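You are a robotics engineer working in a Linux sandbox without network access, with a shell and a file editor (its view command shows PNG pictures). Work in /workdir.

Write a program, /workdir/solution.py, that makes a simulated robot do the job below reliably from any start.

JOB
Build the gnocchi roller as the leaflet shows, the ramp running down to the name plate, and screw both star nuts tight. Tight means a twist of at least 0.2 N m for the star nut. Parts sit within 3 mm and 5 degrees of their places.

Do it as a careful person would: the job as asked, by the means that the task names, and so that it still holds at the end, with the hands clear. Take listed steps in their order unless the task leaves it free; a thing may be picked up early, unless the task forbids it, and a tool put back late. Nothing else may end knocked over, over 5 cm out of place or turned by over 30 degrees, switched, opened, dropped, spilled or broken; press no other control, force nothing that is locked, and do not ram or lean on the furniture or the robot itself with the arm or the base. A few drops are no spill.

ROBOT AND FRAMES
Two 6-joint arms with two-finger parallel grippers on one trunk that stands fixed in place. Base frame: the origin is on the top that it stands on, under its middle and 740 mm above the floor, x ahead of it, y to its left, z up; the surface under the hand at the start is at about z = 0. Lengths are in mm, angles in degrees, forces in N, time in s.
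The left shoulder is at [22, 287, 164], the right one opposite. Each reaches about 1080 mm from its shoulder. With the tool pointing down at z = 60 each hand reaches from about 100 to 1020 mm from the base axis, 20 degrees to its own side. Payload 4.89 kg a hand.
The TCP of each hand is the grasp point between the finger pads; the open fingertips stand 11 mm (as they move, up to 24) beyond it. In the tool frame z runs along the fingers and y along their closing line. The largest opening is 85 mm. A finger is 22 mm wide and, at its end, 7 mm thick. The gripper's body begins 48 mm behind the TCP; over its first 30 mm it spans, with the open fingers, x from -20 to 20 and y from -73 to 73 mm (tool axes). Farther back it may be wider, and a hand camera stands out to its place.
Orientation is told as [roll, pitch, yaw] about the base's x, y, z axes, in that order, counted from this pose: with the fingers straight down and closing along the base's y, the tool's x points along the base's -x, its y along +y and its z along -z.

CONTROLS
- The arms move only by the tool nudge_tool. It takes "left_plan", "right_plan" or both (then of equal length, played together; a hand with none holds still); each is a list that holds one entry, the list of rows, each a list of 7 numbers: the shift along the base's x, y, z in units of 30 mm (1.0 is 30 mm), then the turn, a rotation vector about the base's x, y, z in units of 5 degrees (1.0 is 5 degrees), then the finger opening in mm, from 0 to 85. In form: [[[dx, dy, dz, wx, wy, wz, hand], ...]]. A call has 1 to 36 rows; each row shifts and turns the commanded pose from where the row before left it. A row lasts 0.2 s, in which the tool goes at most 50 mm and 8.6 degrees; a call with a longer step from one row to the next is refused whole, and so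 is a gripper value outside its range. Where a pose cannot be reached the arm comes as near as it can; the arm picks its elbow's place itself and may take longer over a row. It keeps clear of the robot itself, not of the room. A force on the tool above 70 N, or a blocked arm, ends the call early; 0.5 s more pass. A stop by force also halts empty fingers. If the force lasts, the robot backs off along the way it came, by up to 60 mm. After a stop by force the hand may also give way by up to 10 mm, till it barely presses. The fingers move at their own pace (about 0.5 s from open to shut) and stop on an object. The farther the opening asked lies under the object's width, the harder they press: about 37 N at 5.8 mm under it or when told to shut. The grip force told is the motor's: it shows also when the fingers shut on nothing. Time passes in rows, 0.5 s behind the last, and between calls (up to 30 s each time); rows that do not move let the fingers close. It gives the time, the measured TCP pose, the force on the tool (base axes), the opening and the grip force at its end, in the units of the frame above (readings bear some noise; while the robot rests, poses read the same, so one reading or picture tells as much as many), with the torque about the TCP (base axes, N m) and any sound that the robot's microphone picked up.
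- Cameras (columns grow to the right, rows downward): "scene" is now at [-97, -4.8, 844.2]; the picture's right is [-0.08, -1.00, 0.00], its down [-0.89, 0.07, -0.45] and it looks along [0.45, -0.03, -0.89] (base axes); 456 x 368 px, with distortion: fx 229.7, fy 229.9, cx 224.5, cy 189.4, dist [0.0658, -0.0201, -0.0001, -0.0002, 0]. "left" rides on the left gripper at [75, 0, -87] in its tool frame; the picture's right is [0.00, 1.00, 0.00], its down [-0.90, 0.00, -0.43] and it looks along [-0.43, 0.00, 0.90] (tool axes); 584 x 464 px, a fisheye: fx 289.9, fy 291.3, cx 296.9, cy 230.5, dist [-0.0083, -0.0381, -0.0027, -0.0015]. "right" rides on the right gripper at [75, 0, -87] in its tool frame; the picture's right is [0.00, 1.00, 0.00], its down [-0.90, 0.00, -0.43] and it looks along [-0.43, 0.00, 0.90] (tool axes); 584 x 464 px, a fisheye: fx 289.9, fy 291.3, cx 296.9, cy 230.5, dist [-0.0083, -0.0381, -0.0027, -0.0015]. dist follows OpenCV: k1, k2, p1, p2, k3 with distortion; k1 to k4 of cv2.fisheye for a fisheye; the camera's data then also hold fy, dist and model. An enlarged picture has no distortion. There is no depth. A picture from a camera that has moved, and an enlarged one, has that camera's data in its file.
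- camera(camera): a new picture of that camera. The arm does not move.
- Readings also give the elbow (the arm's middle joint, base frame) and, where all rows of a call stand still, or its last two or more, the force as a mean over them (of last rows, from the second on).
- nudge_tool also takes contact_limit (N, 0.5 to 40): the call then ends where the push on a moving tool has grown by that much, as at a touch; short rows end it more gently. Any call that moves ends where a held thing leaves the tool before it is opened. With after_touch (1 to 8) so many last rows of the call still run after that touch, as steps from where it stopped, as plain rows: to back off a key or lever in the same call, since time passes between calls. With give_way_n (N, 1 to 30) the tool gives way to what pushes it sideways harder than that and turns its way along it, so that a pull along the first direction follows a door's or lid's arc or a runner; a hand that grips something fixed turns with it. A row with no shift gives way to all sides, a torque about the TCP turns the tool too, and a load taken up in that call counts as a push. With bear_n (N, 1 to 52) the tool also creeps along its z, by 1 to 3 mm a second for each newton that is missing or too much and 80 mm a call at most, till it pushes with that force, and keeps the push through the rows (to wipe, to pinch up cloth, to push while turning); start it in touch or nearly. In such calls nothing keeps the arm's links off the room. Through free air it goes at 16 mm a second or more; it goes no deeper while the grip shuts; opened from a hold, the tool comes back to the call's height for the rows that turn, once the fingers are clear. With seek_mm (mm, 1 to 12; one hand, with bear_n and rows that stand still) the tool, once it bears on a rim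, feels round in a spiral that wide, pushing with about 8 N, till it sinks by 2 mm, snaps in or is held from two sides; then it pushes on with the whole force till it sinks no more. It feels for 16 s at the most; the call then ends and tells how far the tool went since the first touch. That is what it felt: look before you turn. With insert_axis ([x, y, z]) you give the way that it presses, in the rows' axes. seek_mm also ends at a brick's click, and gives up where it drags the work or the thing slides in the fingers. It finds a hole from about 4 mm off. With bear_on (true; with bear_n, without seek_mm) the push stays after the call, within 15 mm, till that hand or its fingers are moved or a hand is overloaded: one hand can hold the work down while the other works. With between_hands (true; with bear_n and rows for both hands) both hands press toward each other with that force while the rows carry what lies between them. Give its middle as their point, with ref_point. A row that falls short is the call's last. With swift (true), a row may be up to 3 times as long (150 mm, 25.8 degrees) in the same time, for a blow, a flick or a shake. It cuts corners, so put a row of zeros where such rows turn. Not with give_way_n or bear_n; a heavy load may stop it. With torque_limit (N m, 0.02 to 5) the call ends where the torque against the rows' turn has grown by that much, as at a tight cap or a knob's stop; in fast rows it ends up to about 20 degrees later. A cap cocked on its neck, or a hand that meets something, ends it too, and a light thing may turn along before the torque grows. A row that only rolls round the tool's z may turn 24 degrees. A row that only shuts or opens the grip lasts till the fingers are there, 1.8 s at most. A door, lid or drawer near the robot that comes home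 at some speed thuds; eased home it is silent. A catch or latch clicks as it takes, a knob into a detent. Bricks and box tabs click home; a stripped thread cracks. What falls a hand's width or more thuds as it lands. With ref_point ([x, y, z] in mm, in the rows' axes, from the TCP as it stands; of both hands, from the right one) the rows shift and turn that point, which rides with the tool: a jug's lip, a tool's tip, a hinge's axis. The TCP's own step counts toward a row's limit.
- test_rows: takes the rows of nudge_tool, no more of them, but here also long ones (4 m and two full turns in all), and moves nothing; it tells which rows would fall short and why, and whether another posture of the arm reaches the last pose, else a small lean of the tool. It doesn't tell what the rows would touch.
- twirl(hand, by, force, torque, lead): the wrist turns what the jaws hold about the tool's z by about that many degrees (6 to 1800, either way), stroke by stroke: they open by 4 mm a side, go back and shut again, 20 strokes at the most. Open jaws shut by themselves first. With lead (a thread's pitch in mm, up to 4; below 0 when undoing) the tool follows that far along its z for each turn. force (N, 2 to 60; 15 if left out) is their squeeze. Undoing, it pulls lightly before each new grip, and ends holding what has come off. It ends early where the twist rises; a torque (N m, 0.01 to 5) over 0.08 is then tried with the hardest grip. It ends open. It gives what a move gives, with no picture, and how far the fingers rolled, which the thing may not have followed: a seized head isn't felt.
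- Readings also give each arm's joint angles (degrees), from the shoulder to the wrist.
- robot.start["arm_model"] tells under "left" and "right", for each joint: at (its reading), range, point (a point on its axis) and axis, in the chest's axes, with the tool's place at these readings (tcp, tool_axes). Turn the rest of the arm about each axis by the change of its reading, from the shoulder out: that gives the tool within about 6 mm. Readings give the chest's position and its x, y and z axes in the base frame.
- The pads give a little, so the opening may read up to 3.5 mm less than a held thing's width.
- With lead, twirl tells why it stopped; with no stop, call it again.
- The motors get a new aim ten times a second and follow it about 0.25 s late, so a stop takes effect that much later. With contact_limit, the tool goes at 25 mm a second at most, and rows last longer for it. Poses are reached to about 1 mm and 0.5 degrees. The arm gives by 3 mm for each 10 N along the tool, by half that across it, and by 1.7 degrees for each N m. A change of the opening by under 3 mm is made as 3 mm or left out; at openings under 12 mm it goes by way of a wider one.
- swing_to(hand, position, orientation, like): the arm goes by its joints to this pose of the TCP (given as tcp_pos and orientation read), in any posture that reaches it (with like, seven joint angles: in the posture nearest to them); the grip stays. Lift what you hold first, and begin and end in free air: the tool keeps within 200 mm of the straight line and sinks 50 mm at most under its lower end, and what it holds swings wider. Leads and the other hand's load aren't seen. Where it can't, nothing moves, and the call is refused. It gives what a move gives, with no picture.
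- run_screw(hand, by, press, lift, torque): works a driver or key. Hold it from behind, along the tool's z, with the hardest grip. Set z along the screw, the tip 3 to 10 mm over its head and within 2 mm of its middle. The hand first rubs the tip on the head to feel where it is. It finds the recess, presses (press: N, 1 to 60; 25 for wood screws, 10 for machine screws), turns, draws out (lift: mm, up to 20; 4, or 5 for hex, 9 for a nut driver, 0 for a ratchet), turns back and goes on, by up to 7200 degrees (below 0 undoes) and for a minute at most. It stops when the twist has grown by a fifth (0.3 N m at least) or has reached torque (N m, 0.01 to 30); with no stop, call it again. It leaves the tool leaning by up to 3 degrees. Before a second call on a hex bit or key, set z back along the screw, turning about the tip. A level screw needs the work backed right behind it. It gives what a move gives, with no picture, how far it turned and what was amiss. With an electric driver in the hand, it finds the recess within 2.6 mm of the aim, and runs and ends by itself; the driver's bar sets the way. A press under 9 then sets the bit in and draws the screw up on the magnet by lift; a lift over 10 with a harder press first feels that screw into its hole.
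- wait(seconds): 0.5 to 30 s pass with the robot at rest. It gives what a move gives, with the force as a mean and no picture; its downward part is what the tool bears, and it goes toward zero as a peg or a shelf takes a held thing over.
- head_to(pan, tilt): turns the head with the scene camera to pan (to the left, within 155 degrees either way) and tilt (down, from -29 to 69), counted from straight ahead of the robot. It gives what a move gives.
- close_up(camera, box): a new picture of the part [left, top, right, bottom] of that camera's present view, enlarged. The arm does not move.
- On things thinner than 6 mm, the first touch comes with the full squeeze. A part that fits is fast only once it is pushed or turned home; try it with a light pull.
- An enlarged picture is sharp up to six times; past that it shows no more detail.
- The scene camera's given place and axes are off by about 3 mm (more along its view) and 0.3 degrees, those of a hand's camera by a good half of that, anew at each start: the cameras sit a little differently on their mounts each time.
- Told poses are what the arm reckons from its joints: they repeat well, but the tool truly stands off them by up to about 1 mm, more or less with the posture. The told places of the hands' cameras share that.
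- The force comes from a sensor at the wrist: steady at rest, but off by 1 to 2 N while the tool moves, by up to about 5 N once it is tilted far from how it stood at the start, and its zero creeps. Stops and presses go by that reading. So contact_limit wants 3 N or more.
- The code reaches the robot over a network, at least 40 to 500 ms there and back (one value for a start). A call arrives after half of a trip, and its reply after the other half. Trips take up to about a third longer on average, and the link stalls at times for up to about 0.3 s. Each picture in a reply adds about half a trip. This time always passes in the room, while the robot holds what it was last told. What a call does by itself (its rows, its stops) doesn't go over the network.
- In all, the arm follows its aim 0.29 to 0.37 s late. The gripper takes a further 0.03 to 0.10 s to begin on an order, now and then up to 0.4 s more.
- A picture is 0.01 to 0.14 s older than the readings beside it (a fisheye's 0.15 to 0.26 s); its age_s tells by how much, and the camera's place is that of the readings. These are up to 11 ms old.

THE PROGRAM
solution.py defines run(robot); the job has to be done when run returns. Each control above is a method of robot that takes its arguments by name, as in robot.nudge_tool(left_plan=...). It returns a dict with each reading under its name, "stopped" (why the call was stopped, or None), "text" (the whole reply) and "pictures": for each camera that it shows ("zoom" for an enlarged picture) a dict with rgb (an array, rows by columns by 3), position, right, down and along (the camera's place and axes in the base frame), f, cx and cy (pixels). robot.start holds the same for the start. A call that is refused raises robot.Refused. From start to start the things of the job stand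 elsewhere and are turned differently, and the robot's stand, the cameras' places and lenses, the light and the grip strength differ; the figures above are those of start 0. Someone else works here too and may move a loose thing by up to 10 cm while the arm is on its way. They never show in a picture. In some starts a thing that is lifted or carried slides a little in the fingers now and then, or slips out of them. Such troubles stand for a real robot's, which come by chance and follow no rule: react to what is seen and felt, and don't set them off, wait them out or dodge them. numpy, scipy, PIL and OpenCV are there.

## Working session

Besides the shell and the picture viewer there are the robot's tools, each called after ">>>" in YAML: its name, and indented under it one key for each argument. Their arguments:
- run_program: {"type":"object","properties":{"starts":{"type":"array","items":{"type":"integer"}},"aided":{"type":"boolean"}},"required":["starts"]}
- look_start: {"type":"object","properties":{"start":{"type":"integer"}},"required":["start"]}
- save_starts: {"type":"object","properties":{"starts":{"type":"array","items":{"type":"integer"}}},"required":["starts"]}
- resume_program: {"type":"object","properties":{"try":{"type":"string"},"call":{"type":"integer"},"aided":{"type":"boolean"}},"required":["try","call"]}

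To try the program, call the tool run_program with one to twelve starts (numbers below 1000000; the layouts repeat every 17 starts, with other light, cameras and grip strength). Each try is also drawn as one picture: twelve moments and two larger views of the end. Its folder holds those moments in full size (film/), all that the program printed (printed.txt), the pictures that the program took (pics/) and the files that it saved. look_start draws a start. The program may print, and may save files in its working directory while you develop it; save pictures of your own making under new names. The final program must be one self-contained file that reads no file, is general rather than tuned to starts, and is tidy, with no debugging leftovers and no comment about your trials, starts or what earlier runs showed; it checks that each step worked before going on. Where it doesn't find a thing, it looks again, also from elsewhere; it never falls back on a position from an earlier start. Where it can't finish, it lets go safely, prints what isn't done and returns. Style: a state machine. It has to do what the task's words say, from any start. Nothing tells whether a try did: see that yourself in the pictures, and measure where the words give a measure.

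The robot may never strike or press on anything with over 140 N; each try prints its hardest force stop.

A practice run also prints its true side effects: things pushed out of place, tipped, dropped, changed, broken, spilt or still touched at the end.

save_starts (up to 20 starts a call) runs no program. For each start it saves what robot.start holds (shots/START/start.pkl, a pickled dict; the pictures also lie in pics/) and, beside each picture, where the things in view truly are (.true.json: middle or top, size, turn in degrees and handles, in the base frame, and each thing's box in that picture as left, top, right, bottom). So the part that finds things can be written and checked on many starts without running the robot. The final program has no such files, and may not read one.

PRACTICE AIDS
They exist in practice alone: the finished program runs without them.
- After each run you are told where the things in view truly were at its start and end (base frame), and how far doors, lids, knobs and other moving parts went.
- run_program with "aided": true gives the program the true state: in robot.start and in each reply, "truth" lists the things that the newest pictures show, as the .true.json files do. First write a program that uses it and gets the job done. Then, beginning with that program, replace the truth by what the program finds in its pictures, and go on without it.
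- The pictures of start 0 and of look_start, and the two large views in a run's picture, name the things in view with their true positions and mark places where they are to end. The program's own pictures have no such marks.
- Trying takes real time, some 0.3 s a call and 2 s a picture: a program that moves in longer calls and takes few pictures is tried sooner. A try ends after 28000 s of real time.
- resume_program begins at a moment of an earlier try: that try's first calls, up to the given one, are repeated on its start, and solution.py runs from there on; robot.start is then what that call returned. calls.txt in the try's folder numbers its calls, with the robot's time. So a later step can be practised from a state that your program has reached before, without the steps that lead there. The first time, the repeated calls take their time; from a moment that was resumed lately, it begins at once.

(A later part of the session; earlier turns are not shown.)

```bash
cd /workdir && cat src/i_job.py
```

```text
# ---------------------------------------------------------------- the job

SQUEEZE = 10.0
PITCH, TIGHT = 1.25, 0.3
PATIENCE = 15


class State(enum.Enum):
    """Each state is run by the method of Job that it names."""
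    START = "start"
    CALIBRATE = "calibrate"
    SURVEY = "survey"
    FIND = "find"
    CHOOSE = "choose"
    INSPECT = "inspect"
    APPROACH = "approach"
    GRASP = "grasp"
    CARRY = "carry"
    INSERT = "insert"
    SET_DOWN = "set_down"
    SCREW = "screw"
    RELEASE = "release"
    VERIFY = "verify"
    RECOVER = "recover"
    FINISH = "finish"
    GIVE_UP = "give_up"
    DONE = None


class Job:
    def __init__(self, robot):
        self.robot, self.body, self.world = robot, Body(robot), World()
        self.steps = list(STEPS)
        self.calibrated = False
        self.hand = None       # the hand that is at work; the other one is parked
        self.part = None       # the part that it deals with
        self.plan, self.purpose = None, Purpose.MOUNT
        self.seat = None       # the plan's place, as seen from the base
        self.hold = None       # the part's pose in the tool frame, while it is held
        self.gripped = None    # that pose as the grasp, or the last slide, left it
        self.tight = False
        self.setbacks = self.misses = 0

    def run(self):
        state = State.START
        while state is not State.DONE:
            state = state if self.setbacks < PATIENCE else State.GIVE_UP
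            try:
                state = getattr(self, state.value)()
            except (Setback, self.robot.Refused) as reason:
                print(f"Setback in {state.name}: {reason}")
                state, self.setbacks = State.RECOVER, self.setbacks + 1

    @property
    def step(self):
        return self.steps[0]

    # ---- getting about

    def room(self):
        return Room(self.world, self.hand, None if self.hold is None else self.part)

    def go(self, pose):
        stops = self.room().route(self.hand.pose, pose, self.hold)
        if stops is None:
            raise Setback("there is no clear way")
        self.hand.travel(stops)

    def go_to_see(self, point, distance, turned=0.0):
        """Takes the hand's camera over a point, the hand turned by at least so much. Tells whether it could."""
        room = self.room()
        for pose in room.viewpoints(point, distance):
            stops = between(pose, self.hand.pose)[1] >= turned and room.way_to(pose)
            if stops:
                self.hand.travel(stops)
                return True
        return False

    def park(self):
        if self.hand:
            self.hand.travel(self.room().way_back(PARKS[self.hand.name]))
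            self.hand.trail, self.hand = [], None

    def let_go(self, opening):
        """Opens the fingers and draws them back. Returns why they stopped early, or None."""
        hand, self.hold = self.hand, None
        hand.grip(opening)
        back = backed(hand.pose, BACK_OFF)
        return hand.feel(back, 12, step=5) if self.room().arm_gaps(back[None])[0][0] > 0 else None

    def use(self, hand):
        if hand is not self.hand:
            self.park()
            self.hand = hand

    def hands_for(self, point):
        """Both hands, the one that sees a point more easily first."""
        def strain(hand):
            room = Room(self.world, hand)
            return room.strain(np.array(room.viewpoints(point, 250) + [np.eye(4)])).min()
        return sorted(self.body.hands, key=lambda hand: strain(hand) + np.linalg.norm(hand.arm.root - point) / 300)

    def send_to_see(self, point, distance):
        for hand in self.hands_for(point):
            self.use(hand)
            if self.go_to_see(point, distance):
                return True
        return False

    # ---- looking

    def look_round(self, thing, seen):
        """This sighting or, if it leaves doubt, a better one from a wider picture."""
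        if seen.match < SURE:
            found = self.world.find(thing, self.hand.look(thing.corners, 200, tiles=2), ranks=3)
            return found if found.merit > seen.merit + 0.05 else seen
        return seen

    def expect(self, thing, view, least=FOUND):
        seen = self.look_round(thing, self.world.locate(thing, view))
        if seen.merit < least:
            raise Setback(f"the {thing.kind.name} is not where it was")
        thing.put(seen.pose)

    def examine(self, margin):
        """Measures the part and what stands round it with the hand's camera."""
        world, part = self.world, self.part
        view = self.hand.look(part.corners, margin)
        for thing in world.standing(part, world.leaflet, world.mast):
            if thing.hulls.distance(part.corners, 80.0).min() < 60:
                seen = world.track(thing, view)
                if thing in world.parts and seen.seen > 0.6:
                    seen = world.locate(thing, view)
                if seen.edges > 0.55 and seen.seen > (0.1 if thing in world.boards else 0.4):
                    thing.put(seen.pose)
        self.expect(part, view)

    def holding(self):
        return self.hold is not None and self.hand.gap > self.plan.grasp.width - 0.6 * SQUEEZE

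    def measure_hold(self, view):
        """Finds where the part sits in the fingers; it may have slid along them or turned between them."""
        tool, shape, alone = self.hand.pose, self.part.shape, Hulls()
        if not self.holding():
            raise Setback("the part has left the fingers")
        seen = fit(shape, tool @ self.gripped, view, alone, [2, 1, 2, 1, 2, 1], tool)
        if seen.merit < 0.75:
            pivot = apply(self.gripped, self.plan.grasp.point)
            shifts = lattice(17.5, 17.5, 2.5)[:, [0, 2, 1]] @ tool[:3, :3].T
            candidates = []
            for angle in range(-48, 49, 4):
                pose = tool @ shift(*pivot) @ rot_y(angle) @ shift(*-pivot) @ self.gripped
                merits = rate_shifts(shape, pose, shifts, view, alone, 2.5)
                candidates.append((merits.max(), shift(*shifts[merits.argmax()]) @ pose))
            slid = max((fit(shape, pose, view, alone, [4, 1, 4, 1, 4, 1], tool, FINE)
                        for _, pose in sorted(candidates, key=lambda candidate: -candidate[0])[:6]), key=merit)
            if slid.merit > max(FOUND, seen.merit + 0.03 + 0.005 * min(sum(between(slid.pose, seen.pose)), 20)):
                seen, self.gripped = slid, inv(tool) @ slid.pose
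        if seen.merit > 0.35:
            self.hold = inv(tool) @ seen.pose
        self.part.pose = tool @ self.hold

    def sight_seat(self):
        """Measures the held part and the base in one picture. Returns the tool pose that seats the part."""
        world, base = self.world, self.world.base
        view = self.hand.look(np.r_[base.corners, apply(self.hand.pose @ self.hold, self.part.shape.corners)])
        self.measure_hold(view)
        seen = self.look_round(base, world.track(base, view))
        if seen.match < FOUND:
            raise Setback("the base is not where it was")
        base.put(seen.pose)
        place = base.pose @ self.seat
        if self.step.kind is PUSHER:
            expected = base.pose @ next(step.place for step in STEPS if step.kind is HOPPER)
            hopper = fit(HOPPER.shape, expected, view, self.part.hulls, [1, 1, 0.3, 0.2, 0.2, 1.5], reaches=FINE)
            place = hopper.pose @ inv(expected) @ place
        return place @ inv(self.hold)

    def sight_seated(self):
        """Measures the base, and the part as it sits at its place. Tells whether the picture showed it."""
        world, part = self.world, self.part
        view = self.hand.look(np.r_[world.base.corners, part.corners])
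        seen = world.track(world.base, view)
        if seen.match > 0.6:
            world.base.put(seen.pose)
        place = world.base.pose @ self.step.place
        if part.kind is NUT:
            poses = [lifted(place, height) @ rot_z(spin) for height in np.arange(0, 12, 1.5) for spin in leans(30, 12)]
            seen = world.pick_out(part, view, poses, [0.7, 0.7, 2, 1, 1, 15])
        else:
            spin_slack = 1.5 if part.kind.axis is None else 8
            poses = [part.pose] + [place @ rot_x(spin) for spin in self.step.spins]
            seen = world.pick_out(part, view, poses, [1.5, 1.5, 2, spin_slack, spin_slack, 1.5])
        if seen.merit > 0.58:
            part.put(seen.pose)
        return seen.merit > 0.58

    def offset(self, part):
        return part.kind.offset(part.pose, self.world.base.pose @ self.step.place)

    def on_rod(self, part):
        sideways, upward, angle = self.offset(part)
        return part.kind is NUT and sideways < 3 and upward < 10 and angle < 8

    def seated(self, part):
        if part.kind is NUT:
            return self.tight and self.on_rod(part)
        sideways, upward, angle = self.offset(part)
        return sideways < 3 and abs(upward) < 2.2 and angle < 3.5

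    # ---- planning

    def candidates(self):
        """The loose parts that would do for the step; a nut that is on its rod already has no rival."""
        parts = [part for part in self.world.loose() if part.kind is self.step.kind]
        return [part for part in parts if self.on_rod(part)] or parts

    def lost(self):
        return self.world.leaflet.pose is None or self.world.base.pose is None or (
            self.calibrated and not self.candidates())

    def places(self, part, purpose):
        if purpose is Purpose.MOUNT:
            return [Place(part.pose, 0.0)] if self.on_rod(part) else final_places(self.world, self.step)
        return resting_places(self.world, part, part.kind.stands if purpose is Purpose.STAND else part.kind.lays)

    def tasks(self):
        """The parts that may be picked up next, and what for. What lies in the way is put aside first."""
        in_the_way = self.world.in_the_way(self.step) if self.setbacks < PATIENCE // 3 else []
        return (in_the_way, [Purpose.STAND, Purpose.SHIFT]) if in_the_way else (self.candidates(), list(Purpose))

    def best_plan(self, hands):
        """The cheapest plan and its purpose. The more a part has been handled, the less a detour is worth."""
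        parts, purposes = self.tasks()
        best = None, None
        for purpose, part, hand in itertools.product(purposes, parts, hands):
            to_come = purpose.value * (1 + part.handled)
            if not best[0] or best[0].cost > to_come:
                grasps = [grasp for grasp in part.kind.grasps if grasp.final or purpose is not Purpose.MOUNT]
                places = [place._replace(cost=place.cost + to_come) for place in self.places(part, purpose)]
                plan = places and Room(self.world, hand, part, share=1.0).plan(grasps, places)
                if plan and (not best[0] or plan.cost < best[0].cost):
                    best = plan, purpose
        return best

    def plan_onward(self, purposes):
        """Plans anew for the part as it is held now. Tells whether there is a plan."""
        self.part.pose = self.hand.pose @ self.hold
        grasp = self.plan.grasp._replace(pose=inv(self.hold))
        for purpose in purposes:
            places = self.places(self.part, purpose)
            plan = places and self.room().plan([grasp], places, holding=True)
            if plan:
                self.adopt(plan, purpose)
                return True
        return False

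    def adopt(self, plan, purpose):
        self.use(plan.hand)
        self.plan, self.part, self.purpose = plan, plan.part, purpose
        self.seat = inv(self.world.base.pose) @ plan.place

    # ---- the states

    def start(self):
        """Lifts both hands out of the head's view and finds the base and the leaflet."""
        for hand in self.body.hands:
            hand.move(lifted(hand.pose, max(0, 520 - hand.pose[2, 3])))
            hand.travel([PARKS[hand.name]])
            hand.trail.clear()
        self.body.face_table()
        view = self.body.survey()
        self.body.camera.balance(view)
        self.world.leaflet.pose = self.world.base.pose = None
        self.world.find_landmarks(view)
        return State.FIND if self.lost() else State.CALIBRATE

    def calibrate(self):
        """Sights the base from two sides with each hand, then with the head, to learn how the cameras sit."""
        base, others = self.world.base, self.world.hulls(self.world.base)
        for hand in self.body.hands:
            self.use(hand)
            sightings = []
            for turned in (0, 115):
                if self.go_to_see(base.middle, 260, turned):
                    view = hand.look(base.corners, 25)
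                    hand.camera.balance(view)
                    self.expect(base, view, SURE)
                    sightings.append((view, base.pose))
            correction, base.pose = calibrate(sightings, base.shape, levelled(base.pose), others,
                                              (1.2, 1.2, 2, 0.12, 0.12, 0.12), (5, 5, 0.3, 0.1, 0.1, 3))
            if between(correction, np.eye(4))[0] > 8:
                raise Setback("the views of the base do not agree")
            hand.camera.correction = correction
        self.park()
        view = self.body.survey()
        seen = self.world.locate(base, view)
        if seen.merit < FOUND or between(seen.pose, base.pose)[0] > 20:
            raise Setback("the head does not see the base where the hands did")
        self.body.camera.correction, _ = calibrate([(view, seen.pose)], base.shape, base.pose, others,
                                                   (3, 3, 4, 0.3, 0.3, 0.3), (0.4, 0.4, 0.3, 0.1, 0.1, 0.1))
        view.correct(self.body.camera.correction)
        self.calibrated, self.world.leaflet.pose, self.setbacks = True, None, 0
        self.world.take_stock(view)
        return State.FIND if self.lost() else State.CHOOSE

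    def survey(self):
        """Checks from above that all things stand where they did."""
        self.park()
        self.plan = None
        self.world.review(self.body.survey())
        return State.FIND if self.lost() else State.CHOOSE

    def find(self):
        """Looks over the table with the hands' cameras for what the head did not find."""
        for spot in TABLE_MIDDLE + sorted(lattice(200, 450, 200)[::2], key=np.linalg.norm):
            if self.send_to_see(spot, 430):
                view = self.hand.look(spot[None], 400, tiles=2)
                if self.calibrated:
                    self.world.take_stock(view, ranks=3)
                else:
                    self.world.find_landmarks(view)
                if not self.lost():
                    return State.CHOOSE if self.calibrated else State.CALIBRATE
        self.setbacks += PATIENCE // 3
        raise Setback("something that is needed is nowhere to be seen")

    def choose(self):
        """Picks a part, a hand and a grasp. A part that lies badly is first put down in a better way."""
        plan, purpose = self.best_plan([self.hand] if self.hand else self.body.hands)
        if plan and (not self.hand or plan.cost < (self.plan.cost + 3 if self.plan else 5)):
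            self.adopt(plan, purpose)
            return State.APPROACH
        if self.hand:
            self.park()
            return State.CHOOSE
        return State.INSPECT

    def inspect(self):
        """Takes a closer look at a part that there seems to be no way to handle."""
        parts, self.setbacks = self.tasks()[0], self.setbacks + 2
        self.part, self.plan = parts[self.setbacks // 2 % len(parts)], None
        if self.setbacks >= PATIENCE or not self.send_to_see(self.part.middle, 270):
            raise Setback(f"there is no way to handle the {self.part.kind.name}")
        self.examine(60)
        return State.CHOOSE

    def approach(self):
        """Looks at the part from above the things, and again from close by."""
        hand, part, grasp = self.hand, self.part, self.plan.grasp
        hand.opening, planned = self.plan.opening, part.pose
        for high in (True, False):
            hover = backed(part.pose @ grasp.pose, HOVER)
            self.go(self.room().above(hover) if high else hover)
            self.examine(70 if high else 35)
            distance, angle = between(planned, part.pose)
            if distance > 15 or angle > 15:
                self.setbacks += 1
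                return State.CHOOSE
        if self.seated(part):
            return State.VERIFY
        room, pick = Room(self.world, hand, part), part.pose @ grasp.pose
        fingers = room.fingers(pick, grasp.width)
        if not np.isfinite(fingers.cost) or not hand.reaches([pick]):
            self.setbacks += 1
            return State.CHOOSE
        hand.opening = fingers.opening
        return State.GRASP

    def grasp(self):
        hand, grasp = self.hand, self.plan.grasp
        pick = self.part.pose @ grasp.pose
        hand.move(backed(pick, HOVER - 10))
        hand.settle(backed(pick, 40), 0.5)
        stopped = hand.feel(pick, 8, step=4)
        if between(hand.pose, pick)[0] > 3:
            raise Setback(f"the fingers did not get round the part: {stopped}")
        hand.grip(grasp.width - SQUEEZE)
        if abs(hand.gap - grasp.width) > 4:
            raise Setback(f"the fingers shut to {hand.gap:.0f} mm instead of {grasp.width:.0f}")
        hold = inv(hand.pose) @ self.part.pose
        self.hold = self.gripped = shift(y=-apply(hold, grasp.point)[1]) @ hold
        self.part.handled, self.misses = self.part.handled + 1, 0
        return State.SCREW if self.on_rod(self.part) else State.CARRY

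    def carry(self):
        """Lifts the part and takes it over its place."""
        hand = self.hand
        if hand.pose[2, 3] < self.room().above(hand.pose, self.hold)[2, 3] - 15:
            stopped = hand.feel(lifted(hand.pose, 22), 20, step=5)
            if stopped:
                raise Setback(stopped)
        self.go(self.room().above(self.plan.place @ inv(self.hold), self.hold))
        return State.INSERT if self.purpose is Purpose.MOUNT else State.SET_DOWN

    def line_up(self, sight, height):
        """Brings the part to this height over its place, by what sight() measures. Returns the tool's goal."""
        hand = self.hand
        for _ in range(6):
            goal = sight()
            hover = lifted(goal, height)
            distance, angle = between(hand.pose, hover)
            if distance < 2.5 and angle < 1.5:
                return goal
            over = lifted(hover, max(0, hand.pose[2, 3] - hover[2, 3]))
            distance, angle = between(hand.pose, over)
            if distance > 15 or angle > 10:
                self.go(self.room().above(goal, self.hold))
                continue
            room = self.room()
            if not np.isfinite(room.fingers(goal, self.plan.grasp.width).cost + room.strain(goal[None])[0]):
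                raise Setback("the hand would not fit at the place with the part held so")
            hand.settle(over, 0.7)
            stopped = hand.feel(hover, 10, step=5)
            if stopped:
                raise Setback(stopped)
        raise Setback("the part does not come to rest over its place")

    def insert(self):
        """Lowers the part into its place, by feel."""
        hand, kind = self.hand, self.part.kind
        goal = self.line_up(self.sight_seat, kind.entry + 10)
        hand.settle(lifted(goal, kind.entry + 3), 0.3)
        hand.feel(lifted(goal, -3), 8)
        short = hand.pose[2, 3] - goal[2, 3]
        if not self.holding():
            raise Setback("the part has left the fingers")
        if kind is NUT and 2 < short < 9:
            return State.SCREW
        if kind is not NUT and (short < 2.5 or short < kind.entry / 3 and self.misses):
            return State.RELEASE
        raise Setback(f"the part stopped {short:.1f} mm above its place")

    def set_down(self):
        """Stands the part on a board, to take it anew."""
        def sight():
            self.measure_hold(self.hand.look(apply(self.hand.pose @ self.hold, self.part.shape.corners), 20))
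            return self.plan.place @ inv(self.hold)

        goal = self.line_up(sight, 12)
        self.hand.feel(lifted(goal, -6), 4, step=1.5)
        if not self.holding():
            raise Setback("the part has left the fingers")
        if self.hand.pose[2, 3] > goal[2, 3] + 7 and not self.misses:
            raise Setback("something is in the way under the part")
        return State.RELEASE

    def screw(self):
        """Twirls the nut down its rod till the twist says that it is tight."""
        hand, nut = self.hand, self.part
        nut.pose, self.hold, self.tight = hand.pose @ self.hold, None, False
        for _ in range(8):
            reply = self.body.call("twirl", hand=hand.name, by=1080, force=15, torque=TIGHT, lead=PITCH)
            hand.opening = hand.gap
            if not self.sight_seated() or not self.on_rod(nut):
                raise Setback("the nut is not on its rod")
            if "torque asked" in (reply["stopped"] or "") and self.offset(nut)[1] < 2.2:
                self.tight = True
                return State.RELEASE
            place = lifted(self.world.base.pose @ self.step.place, max(0, self.offset(nut)[1]))
            upright = aligning(hand.pose[:3, 2], -UP) @ shift(*-hand.pose[:3, 3]) @ hand.pose
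            hand.settle(shift(*apply(place, self.plan.grasp.pose[2, 3] * UP)) @ upright, 0.7)
        raise Setback("the nut does not get tight")

    def release(self):
        hand = self.hand
        if self.hold is not None:
            self.part.pose = hand.pose @ self.hold
        fingers = Room(self.world, hand, self.part).fingers(hand.pose, self.plan.grasp.width)
        stopped = self.let_go(fingers.opening or self.plan.release)
        if stopped:
            raise Setback(stopped)
        return State.VERIFY

    def verify(self):
        """Checks that the part stands as it was put."""
        part, self.plan = self.part, None
        if self.purpose is not Purpose.MOUNT:
            self.examine(40)
            self.setbacks += 1
            return State.CHOOSE
        for attempt in range(3):
            if attempt and not self.go_to_see(part.middle, 230, turned=55):
                break
            if self.sight_seated() and self.seated(part):
                print(f"The {self.step.name} is in place.")
                self.world.mount(part)
                self.steps.pop(0)
                self.setbacks, self.tight = 0, False
                for hand in self.body.hands:
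                    hand.shunned.clear()
                return State.SURVEY if self.steps else State.FINISH
        self.examine(60)
        print(f"The {self.step.name} does not sit right.")
        self.setbacks += 1
        return State.CHOOSE

    def recover(self):
        """Goes on with the part if it is still held, and else draws the hand back for a new survey."""
        hand = self.hand
        if hand:
            hand.shunned.append(hand.pose)
        if self.holding():
            self.misses += 1
            hand.feel(self.room().above(hand.pose, self.hold), 25, step=5)
            if self.plan_onward(list(Purpose)[self.purpose is not Purpose.MOUNT or self.misses > 2:]):
                return State.CARRY
            raise Setback("there is no place for the part that is held")
        dropped = self.hold is not None
        if dropped:
            self.part.pose, self.hold = hand.pose @ self.hold, None
        if hand and hand.pose[2, 3] < self.room().above(hand.pose, headroom=10)[2, 3]:
            self.let_go(max(self.plan.opening if self.plan else 0, hand.gap + 5))
        if dropped and self.purpose is Purpose.MOUNT and self.offset(self.part)[0] < 10:
            self.part.pose = self.world.base.pose @ self.seat
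            return State.VERIFY
        return State.SURVEY if self.calibrated else State.START

    def finish(self):
        self.park()
        print("The gnocchi roller is built.")
        return State.DONE

    def give_up(self):
        """Puts down what is held, parks the hands and tells what is left."""
        print("Not done: " + ", ".join(step.name for step in self.steps))
        try:
            if self.holding():
                if self.plan_onward([Purpose.STAND, Purpose.SHIFT]):
                    self.go(self.room().above(self.plan.place @ inv(self.hold), self.hold))
                self.hand.feel(lifted(self.hand.pose, -self.hand.pose[2, 3]), 5, step=4)
            if self.hand:
                self.let_go(self.hand.gap + 14)
            self.park()
        except (Setback, self.robot.Refused) as reason:
            print(f"The hand could not be parked: {reason}")
        return State.DONE


def run(robot):
    Job(robot).run()
```

```bash
cd /workdir && cat src/a_geom.py src/b_shapes.py
```

```text
"""Builds the gnocchi roller: ramp, side frames, rollers, hopper, star nuts and dough pusher.

Parts are found by matching solid models to the camera pictures. Each part is measured in the
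fingers and against the base before it is set in. A state machine takes the leaflet's steps.
Lengths are in mm, angles in degrees, forces in N; poses are 4 x 4 matrices in the base frame.
"""
import collections
import copy
import enum
import functools
import heapq
import itertools
from dataclasses import dataclass

import cv2
import numpy as np
from scipy.ndimage import maximum_filter1d
from scipy.spatial import ConvexHull, cKDTree
from scipy.spatial.transform import Rotation


# ---------------------------------------------------------------- poses

UP = np.array([0.0, 0.0, 1.0])


def shift(x=0.0, y=0.0, z=0.0):
    pose = np.eye(4)
    pose[:3, 3] = x, y, z
    return pose


def turn(vector):
    pose = np.eye(4)
    pose[:3, :3] = Rotation.from_rotvec(vector, degrees=True).as_matrix()
    return pose


def rot_x(angle):
    return turn([angle, 0, 0])


def rot_y(angle):
    return turn([0, angle, 0])


def rot_z(angle):
    return turn([0, 0, angle])


def inv(pose):
    out = np.eye(4)
    out[:3, :3] = pose[:3, :3].T
    out[:3, 3] = -pose[:3, :3].T @ pose[:3, 3]
    return out


def apply(pose, points):
    return np.asarray(points, float) @ pose[:3, :3].T + pose[:3, 3]


def unit(vectors):
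    vectors = np.asarray(vectors, float)
    return vectors / (np.linalg.norm(vectors, axis=-1, keepdims=True) + 1e-12)


def rotvec(pose):
    return Rotation.from_matrix(pose[:3, :3]).as_rotvec(degrees=True)


def twist(six):
    """The small motion with shift six[:3] and rotation vector six[3:]."""
    return shift(*six[:3]) @ turn(six[3:])


def untwist(pose):
    return np.r_[pose[:3, 3], rotvec(pose)]


def heading(vector):
    return float(np.degrees(np.arctan2(vector[1], vector[0])))


def angle_between(a, b):
    return float(np.degrees(np.arccos(np.clip(unit(a) @ unit(b), -1, 1))))


def aligning(a, b):
    """The shortest turn that takes direction a to direction b."""
    return turn(unit(np.cross(a, b)) * angle_between(a, b))


def lifted(pose, height):
    return shift(z=height) @ pose


def backed(pose, distance):
    """A tool pose, drawn back along the fingers."""
    return pose @ shift(z=-distance)


def between(a, b):
    """The distance and the angle from one pose to another."""
    return np.linalg.norm(a[:3, 3] - b[:3, 3]), np.linalg.norm(rotvec(inv(a) @ b))


def levelled(pose):
    """The pose of something that stands flat on the table."""
    return shift(*pose[:2, 3]) @ rot_z(heading(pose[:2, 0]))


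# ---------------------------------------------------------------- solid models

def circle(radius, count=24):
    angles = np.arange(count) * 2 * np.pi / count
    return radius * np.c_[np.cos(angles), np.sin(angles)]


def rectangle(x, y):
    return np.array([[-x, -y], [x, -y], [x, y], [-x, y]], float)


def lattice(half_x, half_y, step):
    """Points (x, y, 0) that cover a rectangle round the origin, row by row."""
    xs, ys = (np.arange(-(half // step), half // step + 1) * step for half in (half_x, half_y))
    return np.stack(np.meshgrid(xs, ys, [0.0], indexing="ij"), -1).reshape(-1, 3)


def level(outline, z):
    return np.c_[outline, np.full(len(outline), float(z))]


Solid = collections.namedtuple("Solid", "normals offsets middle radius corners")


class Hulls:
    """A set of convex solids, for lines of sight and for clearances."""

    def __init__(self, solids=()):
        self.solids = list(solids)

    def add(self, corners):
        planes = ConvexHull(corners).equations
        planes = planes[np.unique(planes.round(4), axis=0, return_index=True)[1]]
        middle = (corners.min(0) + corners.max(0)) / 2
        radius = np.linalg.norm(corners - middle, axis=1).max()
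        self.solids.append(Solid(planes[:, :3], planes[:, 3], middle, radius, corners))

    def moved(self, pose):
        out = Hulls()
        for normals, offsets, middle, radius, corners in self.solids:
            normals = normals @ pose[:3, :3].T
            out.solids.append(Solid(normals, offsets - normals @ pose[:3, 3], apply(pose, middle), radius,
                                    apply(pose, corners)))
        return out

    def __add__(self, other):
        return Hulls(self.solids + other.solids)

    def hides(self, points, eye, margin=-0.2):
        """Which points are hidden from the eye."""
        hidden = np.zeros(len(points), bool)
        sight = eye - points
        length = np.einsum("ij,ij->i", sight, sight)
        for normals, offsets, middle, radius, _ in self.solids:
            share = np.clip(np.einsum("ij,ij->i", middle - points, sight) / length, 0, 1)
            miss = np.linalg.norm(points + share[:, None] * sight - middle, axis=1)
            near = np.flatnonzero((miss < radius + abs(margin)) & ~hidden)
            if len(near):
                height = points[near] @ normals.T + offsets - margin
                slope = sight[near] @ normals.T
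                slope[np.abs(slope) < 1e-9] = 1e-9
                cross = -height / slope
                enter = np.where(slope < 0, cross, 0).max(1).clip(0)
                leave = np.where(slope > 0, cross, 1).min(1).clip(None, 1)
                hidden[near] = enter < leave
        return hidden

    def distance(self, points, reach=30.0):
        """Each point's distance to the nearest solid, up to reach and never overrated; below 0 inside."""
        gap = np.full(len(points), reach)
        x, y, z = np.ascontiguousarray(points.T)
        low, high = points.min(0) - reach, points.max(0) + reach
        for solid in self.solids:
            a, b = solid.corners.min(0), solid.corners.max(0)
            if np.all(a < high) and np.all(b > low):
                a, b = a - reach, b + reach
                near = np.flatnonzero((z < b[2]) & (z > a[2]) & (x < b[0]) & (x > a[0]) & (y < b[1]) & (y > a[1]))
                if len(near):
                    gap[near] = np.minimum(gap[near], (points[near] @ solid.normals.T + solid.offsets).max(1))
        return gap


class Shape:
    """A rigid thing: its edges for matching, its skin for colours, its hulls for clearances."""

    def __init__(self):
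        self.hulls = Hulls()
        self.lines = []
        self.faces = []
        self.emphasis = 1.0    # how much the edges that are added next count in a match

    def line(self, a, b, sides=None):
        """An edge; with the two faces' normals it shows only where it is the outline."""
        self.lines.append(np.r_[a, b, np.zeros(6) if sides is None else np.r_[sides[0], sides[1]], self.emphasis])

    def loop(self, corners):
        for a, b in zip(corners, np.roll(corners, -1, 0)):
            self.line(a, b)

    def loft(self, low, high, colour, place=np.eye(4), smooth=False, rims=(True, True), solid=True):
        """The body between two anticlockwise outlines."""
        low, high = apply(place, low), apply(place, high)
        next_low, next_high = np.roll(low, -1, 0), np.roll(high, -1, 0)
        normals = unit(np.cross(next_low - low + next_high - high, high - low + next_high - next_low))
        for i in range(len(low)):
            self.line(low[i], high[i], (normals[i - 1], normals[i]) if smooth else None)
        for outline, shown in zip((low, high), rims):
            if shown:
                self.loop(outline)
        if solid:
            self.hulls.add(np.r_[low, high])
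            for i in range(len(low)):
                self.faces.append((low[i], next_low[i], next_high[i], high[i], colour))
            for outline in (low[::-1], high):
                middle = outline.mean(0)
                self.faces += [(a, b, middle, middle, colour) for a, b in zip(outline, np.roll(outline, -1, 0))]

    def prism(self, outline, z0, z1, colour, place=np.eye(4), **options):
        self.loft(level(outline, z0), level(outline, z1), colour, place, **options)

    def core(self, outline, z0, z1, colour, place=np.eye(4)):
        """A convex piece of a body whose edges are drawn apart."""
        count = len(self.lines)
        self.prism(outline, z0, z1, colour, place)
        del self.lines[count:]

    def cone(self, r0, r1, z0, z1, colour, place=np.eye(4), rims=(True, True)):
        self.loft(level(circle(r0), z0), level(circle(r1), z1), colour, place, smooth=True, rims=rims)

    def lathe(self, profile, colour):
        """A round, convex body from its (radius, z) pairs; only its outline shows."""
        for (r0, z0), (r1, z1) in zip(profile, profile[1:]):
            self.cone(r0, r1, z0, z1, colour, rims=(False, False))
        slopes = [(0, -1)] + [(z1 - z0, r0 - r1) for (r0, z0), (r1, z1) in zip(profile, profile[1:])] + [(0, 1)]
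        for (radius, z), below, above in zip(profile, slopes, slopes[1:]):
            ring = level(circle(radius), z)
            for a, b in zip(ring, np.roll(ring, -1, 0)):
                outward = unit((a + b) * [1, 1, 0])
                self.line(a, b, [unit(out * outward + up * UP) for out, up in (below, above)])

    def bore(self, radius, x, y, z):
        self.loop(level(circle(radius, 16) + [x, y], z))

    def finish(self, spacing=1.6, skin_spacing=4.0):
        lines = np.array(self.lines)
        lengths = np.linalg.norm(lines[:, 3:6] - lines[:, :3], axis=1) * lines[:, 12]
        counts = np.maximum(1, np.round(lengths / spacing)).astype(int)
        shares = np.concatenate([(np.arange(n) + 0.5) / n for n in counts])
        picked = np.repeat(lines, counts, axis=0)
        self.edge_points = picked[:, :3] + shares[:, None] * (picked[:, 3:6] - picked[:, :3])
        self.edge_ways = unit(picked[:, 3:6] - picked[:, :3])
        self.edge_sides = picked[:, 6:12].reshape(-1, 2, 3)
        self.edge_lengths = np.repeat(lengths / counts, counts)
        quads = np.array([face[:4] for face in self.faces])
        areas = np.cross(quads[:, 2] - quads[:, 0], quads[:, 3] - quads[:, 1]) / 2
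        total = np.cumsum(np.linalg.norm(areas, axis=1))
        count = int(total[-1] / skin_spacing ** 2)
        which = np.searchsorted(total, (np.arange(count) + 0.5) * total[-1] / count)
        u, v = (np.arange(count) * 0.7549 % 1)[:, None], (np.arange(count) * 0.5698 % 1)[:, None]
        a, b, c, d = quads[which].transpose(1, 0, 2)
        v = np.where(np.all(c == d, axis=1, keepdims=True), 1 - np.sqrt(v), v)
        points = (a + u * (b - a)) * (1 - v) + (d + u * (c - d)) * v
        normals = unit(areas[which])
        outside = self.hulls.distance(points + 0.3 * normals) > 0
        self.skin_points, self.skin_normals = points[outside], normals[outside]
        self.skin_colours = np.array([face[4] for face in self.faces])[which][outside]
        self.points = np.r_[self.skin_points, self.edge_points[~self.edge_sides.any(axis=(1, 2))]]
        self.corners = quads.reshape(-1, 3)
        self.corners = self.corners[ConvexHull(self.corners).vertices]
        self.middle = (self.corners.min(0) + self.corners.max(0)) / 2
        self.radius = np.linalg.norm(self.corners - self.middle, axis=1).max()
        return self

    def carrying(self, other, place):
        """This shape with another on it, of whose edges every third point counts."""
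        both, few, spin = copy.copy(self), slice(None, None, 3), place[:3, :3].T
        both.hulls = self.hulls + other.hulls.moved(place)
        for name, more in dict(
                points=apply(place, other.points), edge_points=apply(place, other.edge_points[few]),
                edge_ways=other.edge_ways[few] @ spin, edge_sides=other.edge_sides[few] @ spin,
                edge_lengths=other.edge_lengths[few], skin_points=apply(place, other.skin_points),
                skin_normals=other.skin_normals @ spin, skin_colours=other.skin_colours).items():
            setattr(both, name, np.concatenate([getattr(self, name), more]))
        return both

    def edges_seen(self, eye):
        """Indices of the edge points that show from an eye given in the shape's own frame."""
        facing = np.einsum("ijk,ik->ij", self.edge_sides, eye - self.edge_points)
        shown = np.flatnonzero(facing[:, 0] * facing[:, 1] <= 0)
        return shown[~self.hulls.hides(self.edge_points[shown], eye)]

    def skin_seen(self, eye):
        shown = np.flatnonzero(np.einsum("ij,ij->i", self.skin_normals, unit(eye - self.skin_points)) > 0.25)
        return shown[~self.hulls.hides(self.skin_points[shown], eye)]


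# ---------------------------------------------------------------- the things of the job

ALONG_X = rot_y(90)
SIDEWAYS = np.array([[0, 0, 1, 0], [1, 0, 0, 0], [0, 1, 0, 0], [0, 0, 0, 1.0]])
BOARD_TOP, BASE_TOP, ROD_TOP = 16.0, 20.0, 121.0
ROD_X, ROD_Y, SLOT_Y = 49.0, 15.0, 18.5


def base_shape():
    """The name plate is on the side toward -y."""
    shape = Shape()
    shape.prism(rectangle(80, 75), 0, BASE_TOP, "teal")
    for y in (5, -45):
        shape.bore(4.75, 0, y, BASE_TOP)
    rods = [shift(side * ROD_X, ROD_Y) for side in (-1, 1)]
    for place in rods:
        shape.cone(3, 3, BASE_TOP, 106, "steel", place, rims=(False, True))
        shape.cone(3, 3, 106, ROD_TOP - 1, "steel", place, rims=(False, False))
        shape.cone(3, 2, ROD_TOP - 1, ROD_TOP, "steel", place, rims=(False, True))
    shape.emphasis = 0.2
    for place, x in itertools.product(rods, (-11, 11)):
        shape.prism(rectangle(2, 34) + [x, 0], BASE_TOP, BASE_TOP + 3, "teal", place, rims=(False, True))
    return shape.finish()


def ramp_shape():
    """The low end is toward -y; the pegs hang under z = 0."""
    shape = Shape()
    shape.prism(np.array([(-55, 0), (55, 0), (55, 36), (39, 36), (-55, 8.0)]), -27, 27, "wood", SIDEWAYS)
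    for y in (-25, 25):
        shape.cone(4, 4, -12, 0, "steel", shift(y=y), rims=(True, False))
    return shape.finish()


def frame_shape():
    shape = Shape()
    near, far = SLOT_Y - 5.6, SLOT_Y + 5.6
    half = [(45, 0), (38, 85), (far + 2.3, 85), (far, 81), (far, 60), (near, 60), (near, 81), (near - 2.3, 85)]
    outline = np.array(half + [(-y, z) for y, z in half[::-1]], float)
    shape.prism(outline, -8, 8, "cream", SIDEWAYS, solid=False)
    shape.core(np.array([(-45, 0), (45, 0), (40, 60), (-40, 60.0)]), -8, 8, "cream", SIDEWAYS)
    shape.core(np.r_[[(-near, 59), (near, 59)], outline[6:10]], -8, 8, "cream", SIDEWAYS)
    for place in (SIDEWAYS, rot_z(180) @ SIDEWAYS):
        shape.core(np.r_[[(far, 59), (40, 59)], outline[1:4]], -8, 8, "cream", place)
    shape.bore(3.75, 0, 0, 85)
    return shape.finish()


def roller_shape(crank):
    """The axle runs along x; a crank sits at its +x end and hangs toward -z."""
    shape = Shape()
    shape.cone(17.8, 17.8, -39, 39, "wood", ALONG_X)
    for place, end in ((ALONG_X, 88 if crank else 81), (rot_z(180) @ ALONG_X, 81)):
        shape.cone(5, 5, 39, 60.6, "steel", place, rims=(False, False))
        shape.cone(8.9, 8.9, 60.6, end, "steel", place)
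    if crank:
        shape.prism(rectangle(6, 29) + [0, -22.6], 88, 93, "steel", SIDEWAYS)
        place = shift(z=-45.2) @ ALONG_X
        shape.cone(6, 8, 94, 99, "red", place, rims=(False, False))
        shape.cone(8, 8, 99, 128, "red", place, rims=(False, False))
        shape.cone(8, 5.5, 128, 132, "red", place, rims=(False, True))
    return shape.finish()


def hopper_shape():
    shape = Shape()
    for low, high, outer in ((0, 5, rectangle(63.9, 27.9)), (5, 34, rectangle(25.4, 18.4))):
        inner = rectangle(22, 15)
        shape.prism(outer, low, high, "teal", solid=False)
        for i in range(4):
            shape.core(np.array([outer[i - 1], outer[i], inner[i], inner[i - 1]]), low, high, "teal")
    for z in (0, 34):
        shape.loop(level(rectangle(22, 15), z))
    for x, z in itertools.product((-ROD_X, ROD_X), (0, 5)):
        shape.bore(4.5, x, 0, z)
    return shape.finish()


def nut_shape():
    shape = Shape()
    shape.cone(7.5, 7.5, 0, 28, "steel", rims=(True, False))
    ring = circle(1, 36)
    star = ring * (12.48 + 0.98 * np.cos(6 * np.arctan2(ring[:, 1], ring[:, 0])))[:, None]
    shape.prism(star, 28, 42, "black", smooth=True, solid=False)
    shape.core(circle(11.6), 28, 42, "black")
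    return shape.finish(spacing=1.0, skin_spacing=2.5)


def pusher_shape():
    shape = Shape()
    shape.loft(level(rectangle(19.5, 12), 0), level(rectangle(21, 14), 3.2), "brown")
    shape.prism(rectangle(21, 14), 3.2, 29, "brown", rims=(False, False))
    shape.prism(rectangle(27, 19.8), 29, 33.8, "brown")
    shape.cone(7.6, 7.6, 33.8, 40.6, "brown", rims=(True, False))
    shape.lathe([(7.6, 40.6), (12.2, 47), (11.7, 57.1), (9.2, 60.5)], "brown")
    return shape.finish(skin_spacing=3.0)


def board_shape(pegs=()):
    shape = Shape()
    shape.prism(rectangle(110, 135), 0, BOARD_TOP, "board")
    for x, y in pegs:
        shape.core(circle(3, 8) + [x, y], BOARD_TOP, 38, "board")
    return shape.finish(spacing=4.0, skin_spacing=10.0)


def leaflet_shape():
    """A card that leans toward +y on a foot with two struts."""
    shape = Shape()
    shape.prism(np.array([(-97, 3), (-93, 1), (59, 262), (55, 265.0)]), -210, 210, "paper", SIDEWAYS)
    shape.prism(rectangle(210, 95) + [0, 3], 0, 4, "paper", rims=(False, True))
    for x in (-126, 126):
        shape.core(np.array([(-88, 4), (88, 4), (20, 190.0)]), x - 2, x + 2, "paper", SIDEWAYS)
    return shape.finish(spacing=6.0, skin_spacing=12.0)


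def mast_shape():
    shape = Shape()
    shape.cone(52, 52, 0, 20, "black")
    shape.prism(rectangle(45, 26) + [22, 0], 20, 200, "black")
    shape.loft(level(circle(24, 12), 150), level(circle(24, 12) - [140, 0], 760), "black", smooth=True)
    return shape.finish(spacing=15.0, skin_spacing=15.0)
```

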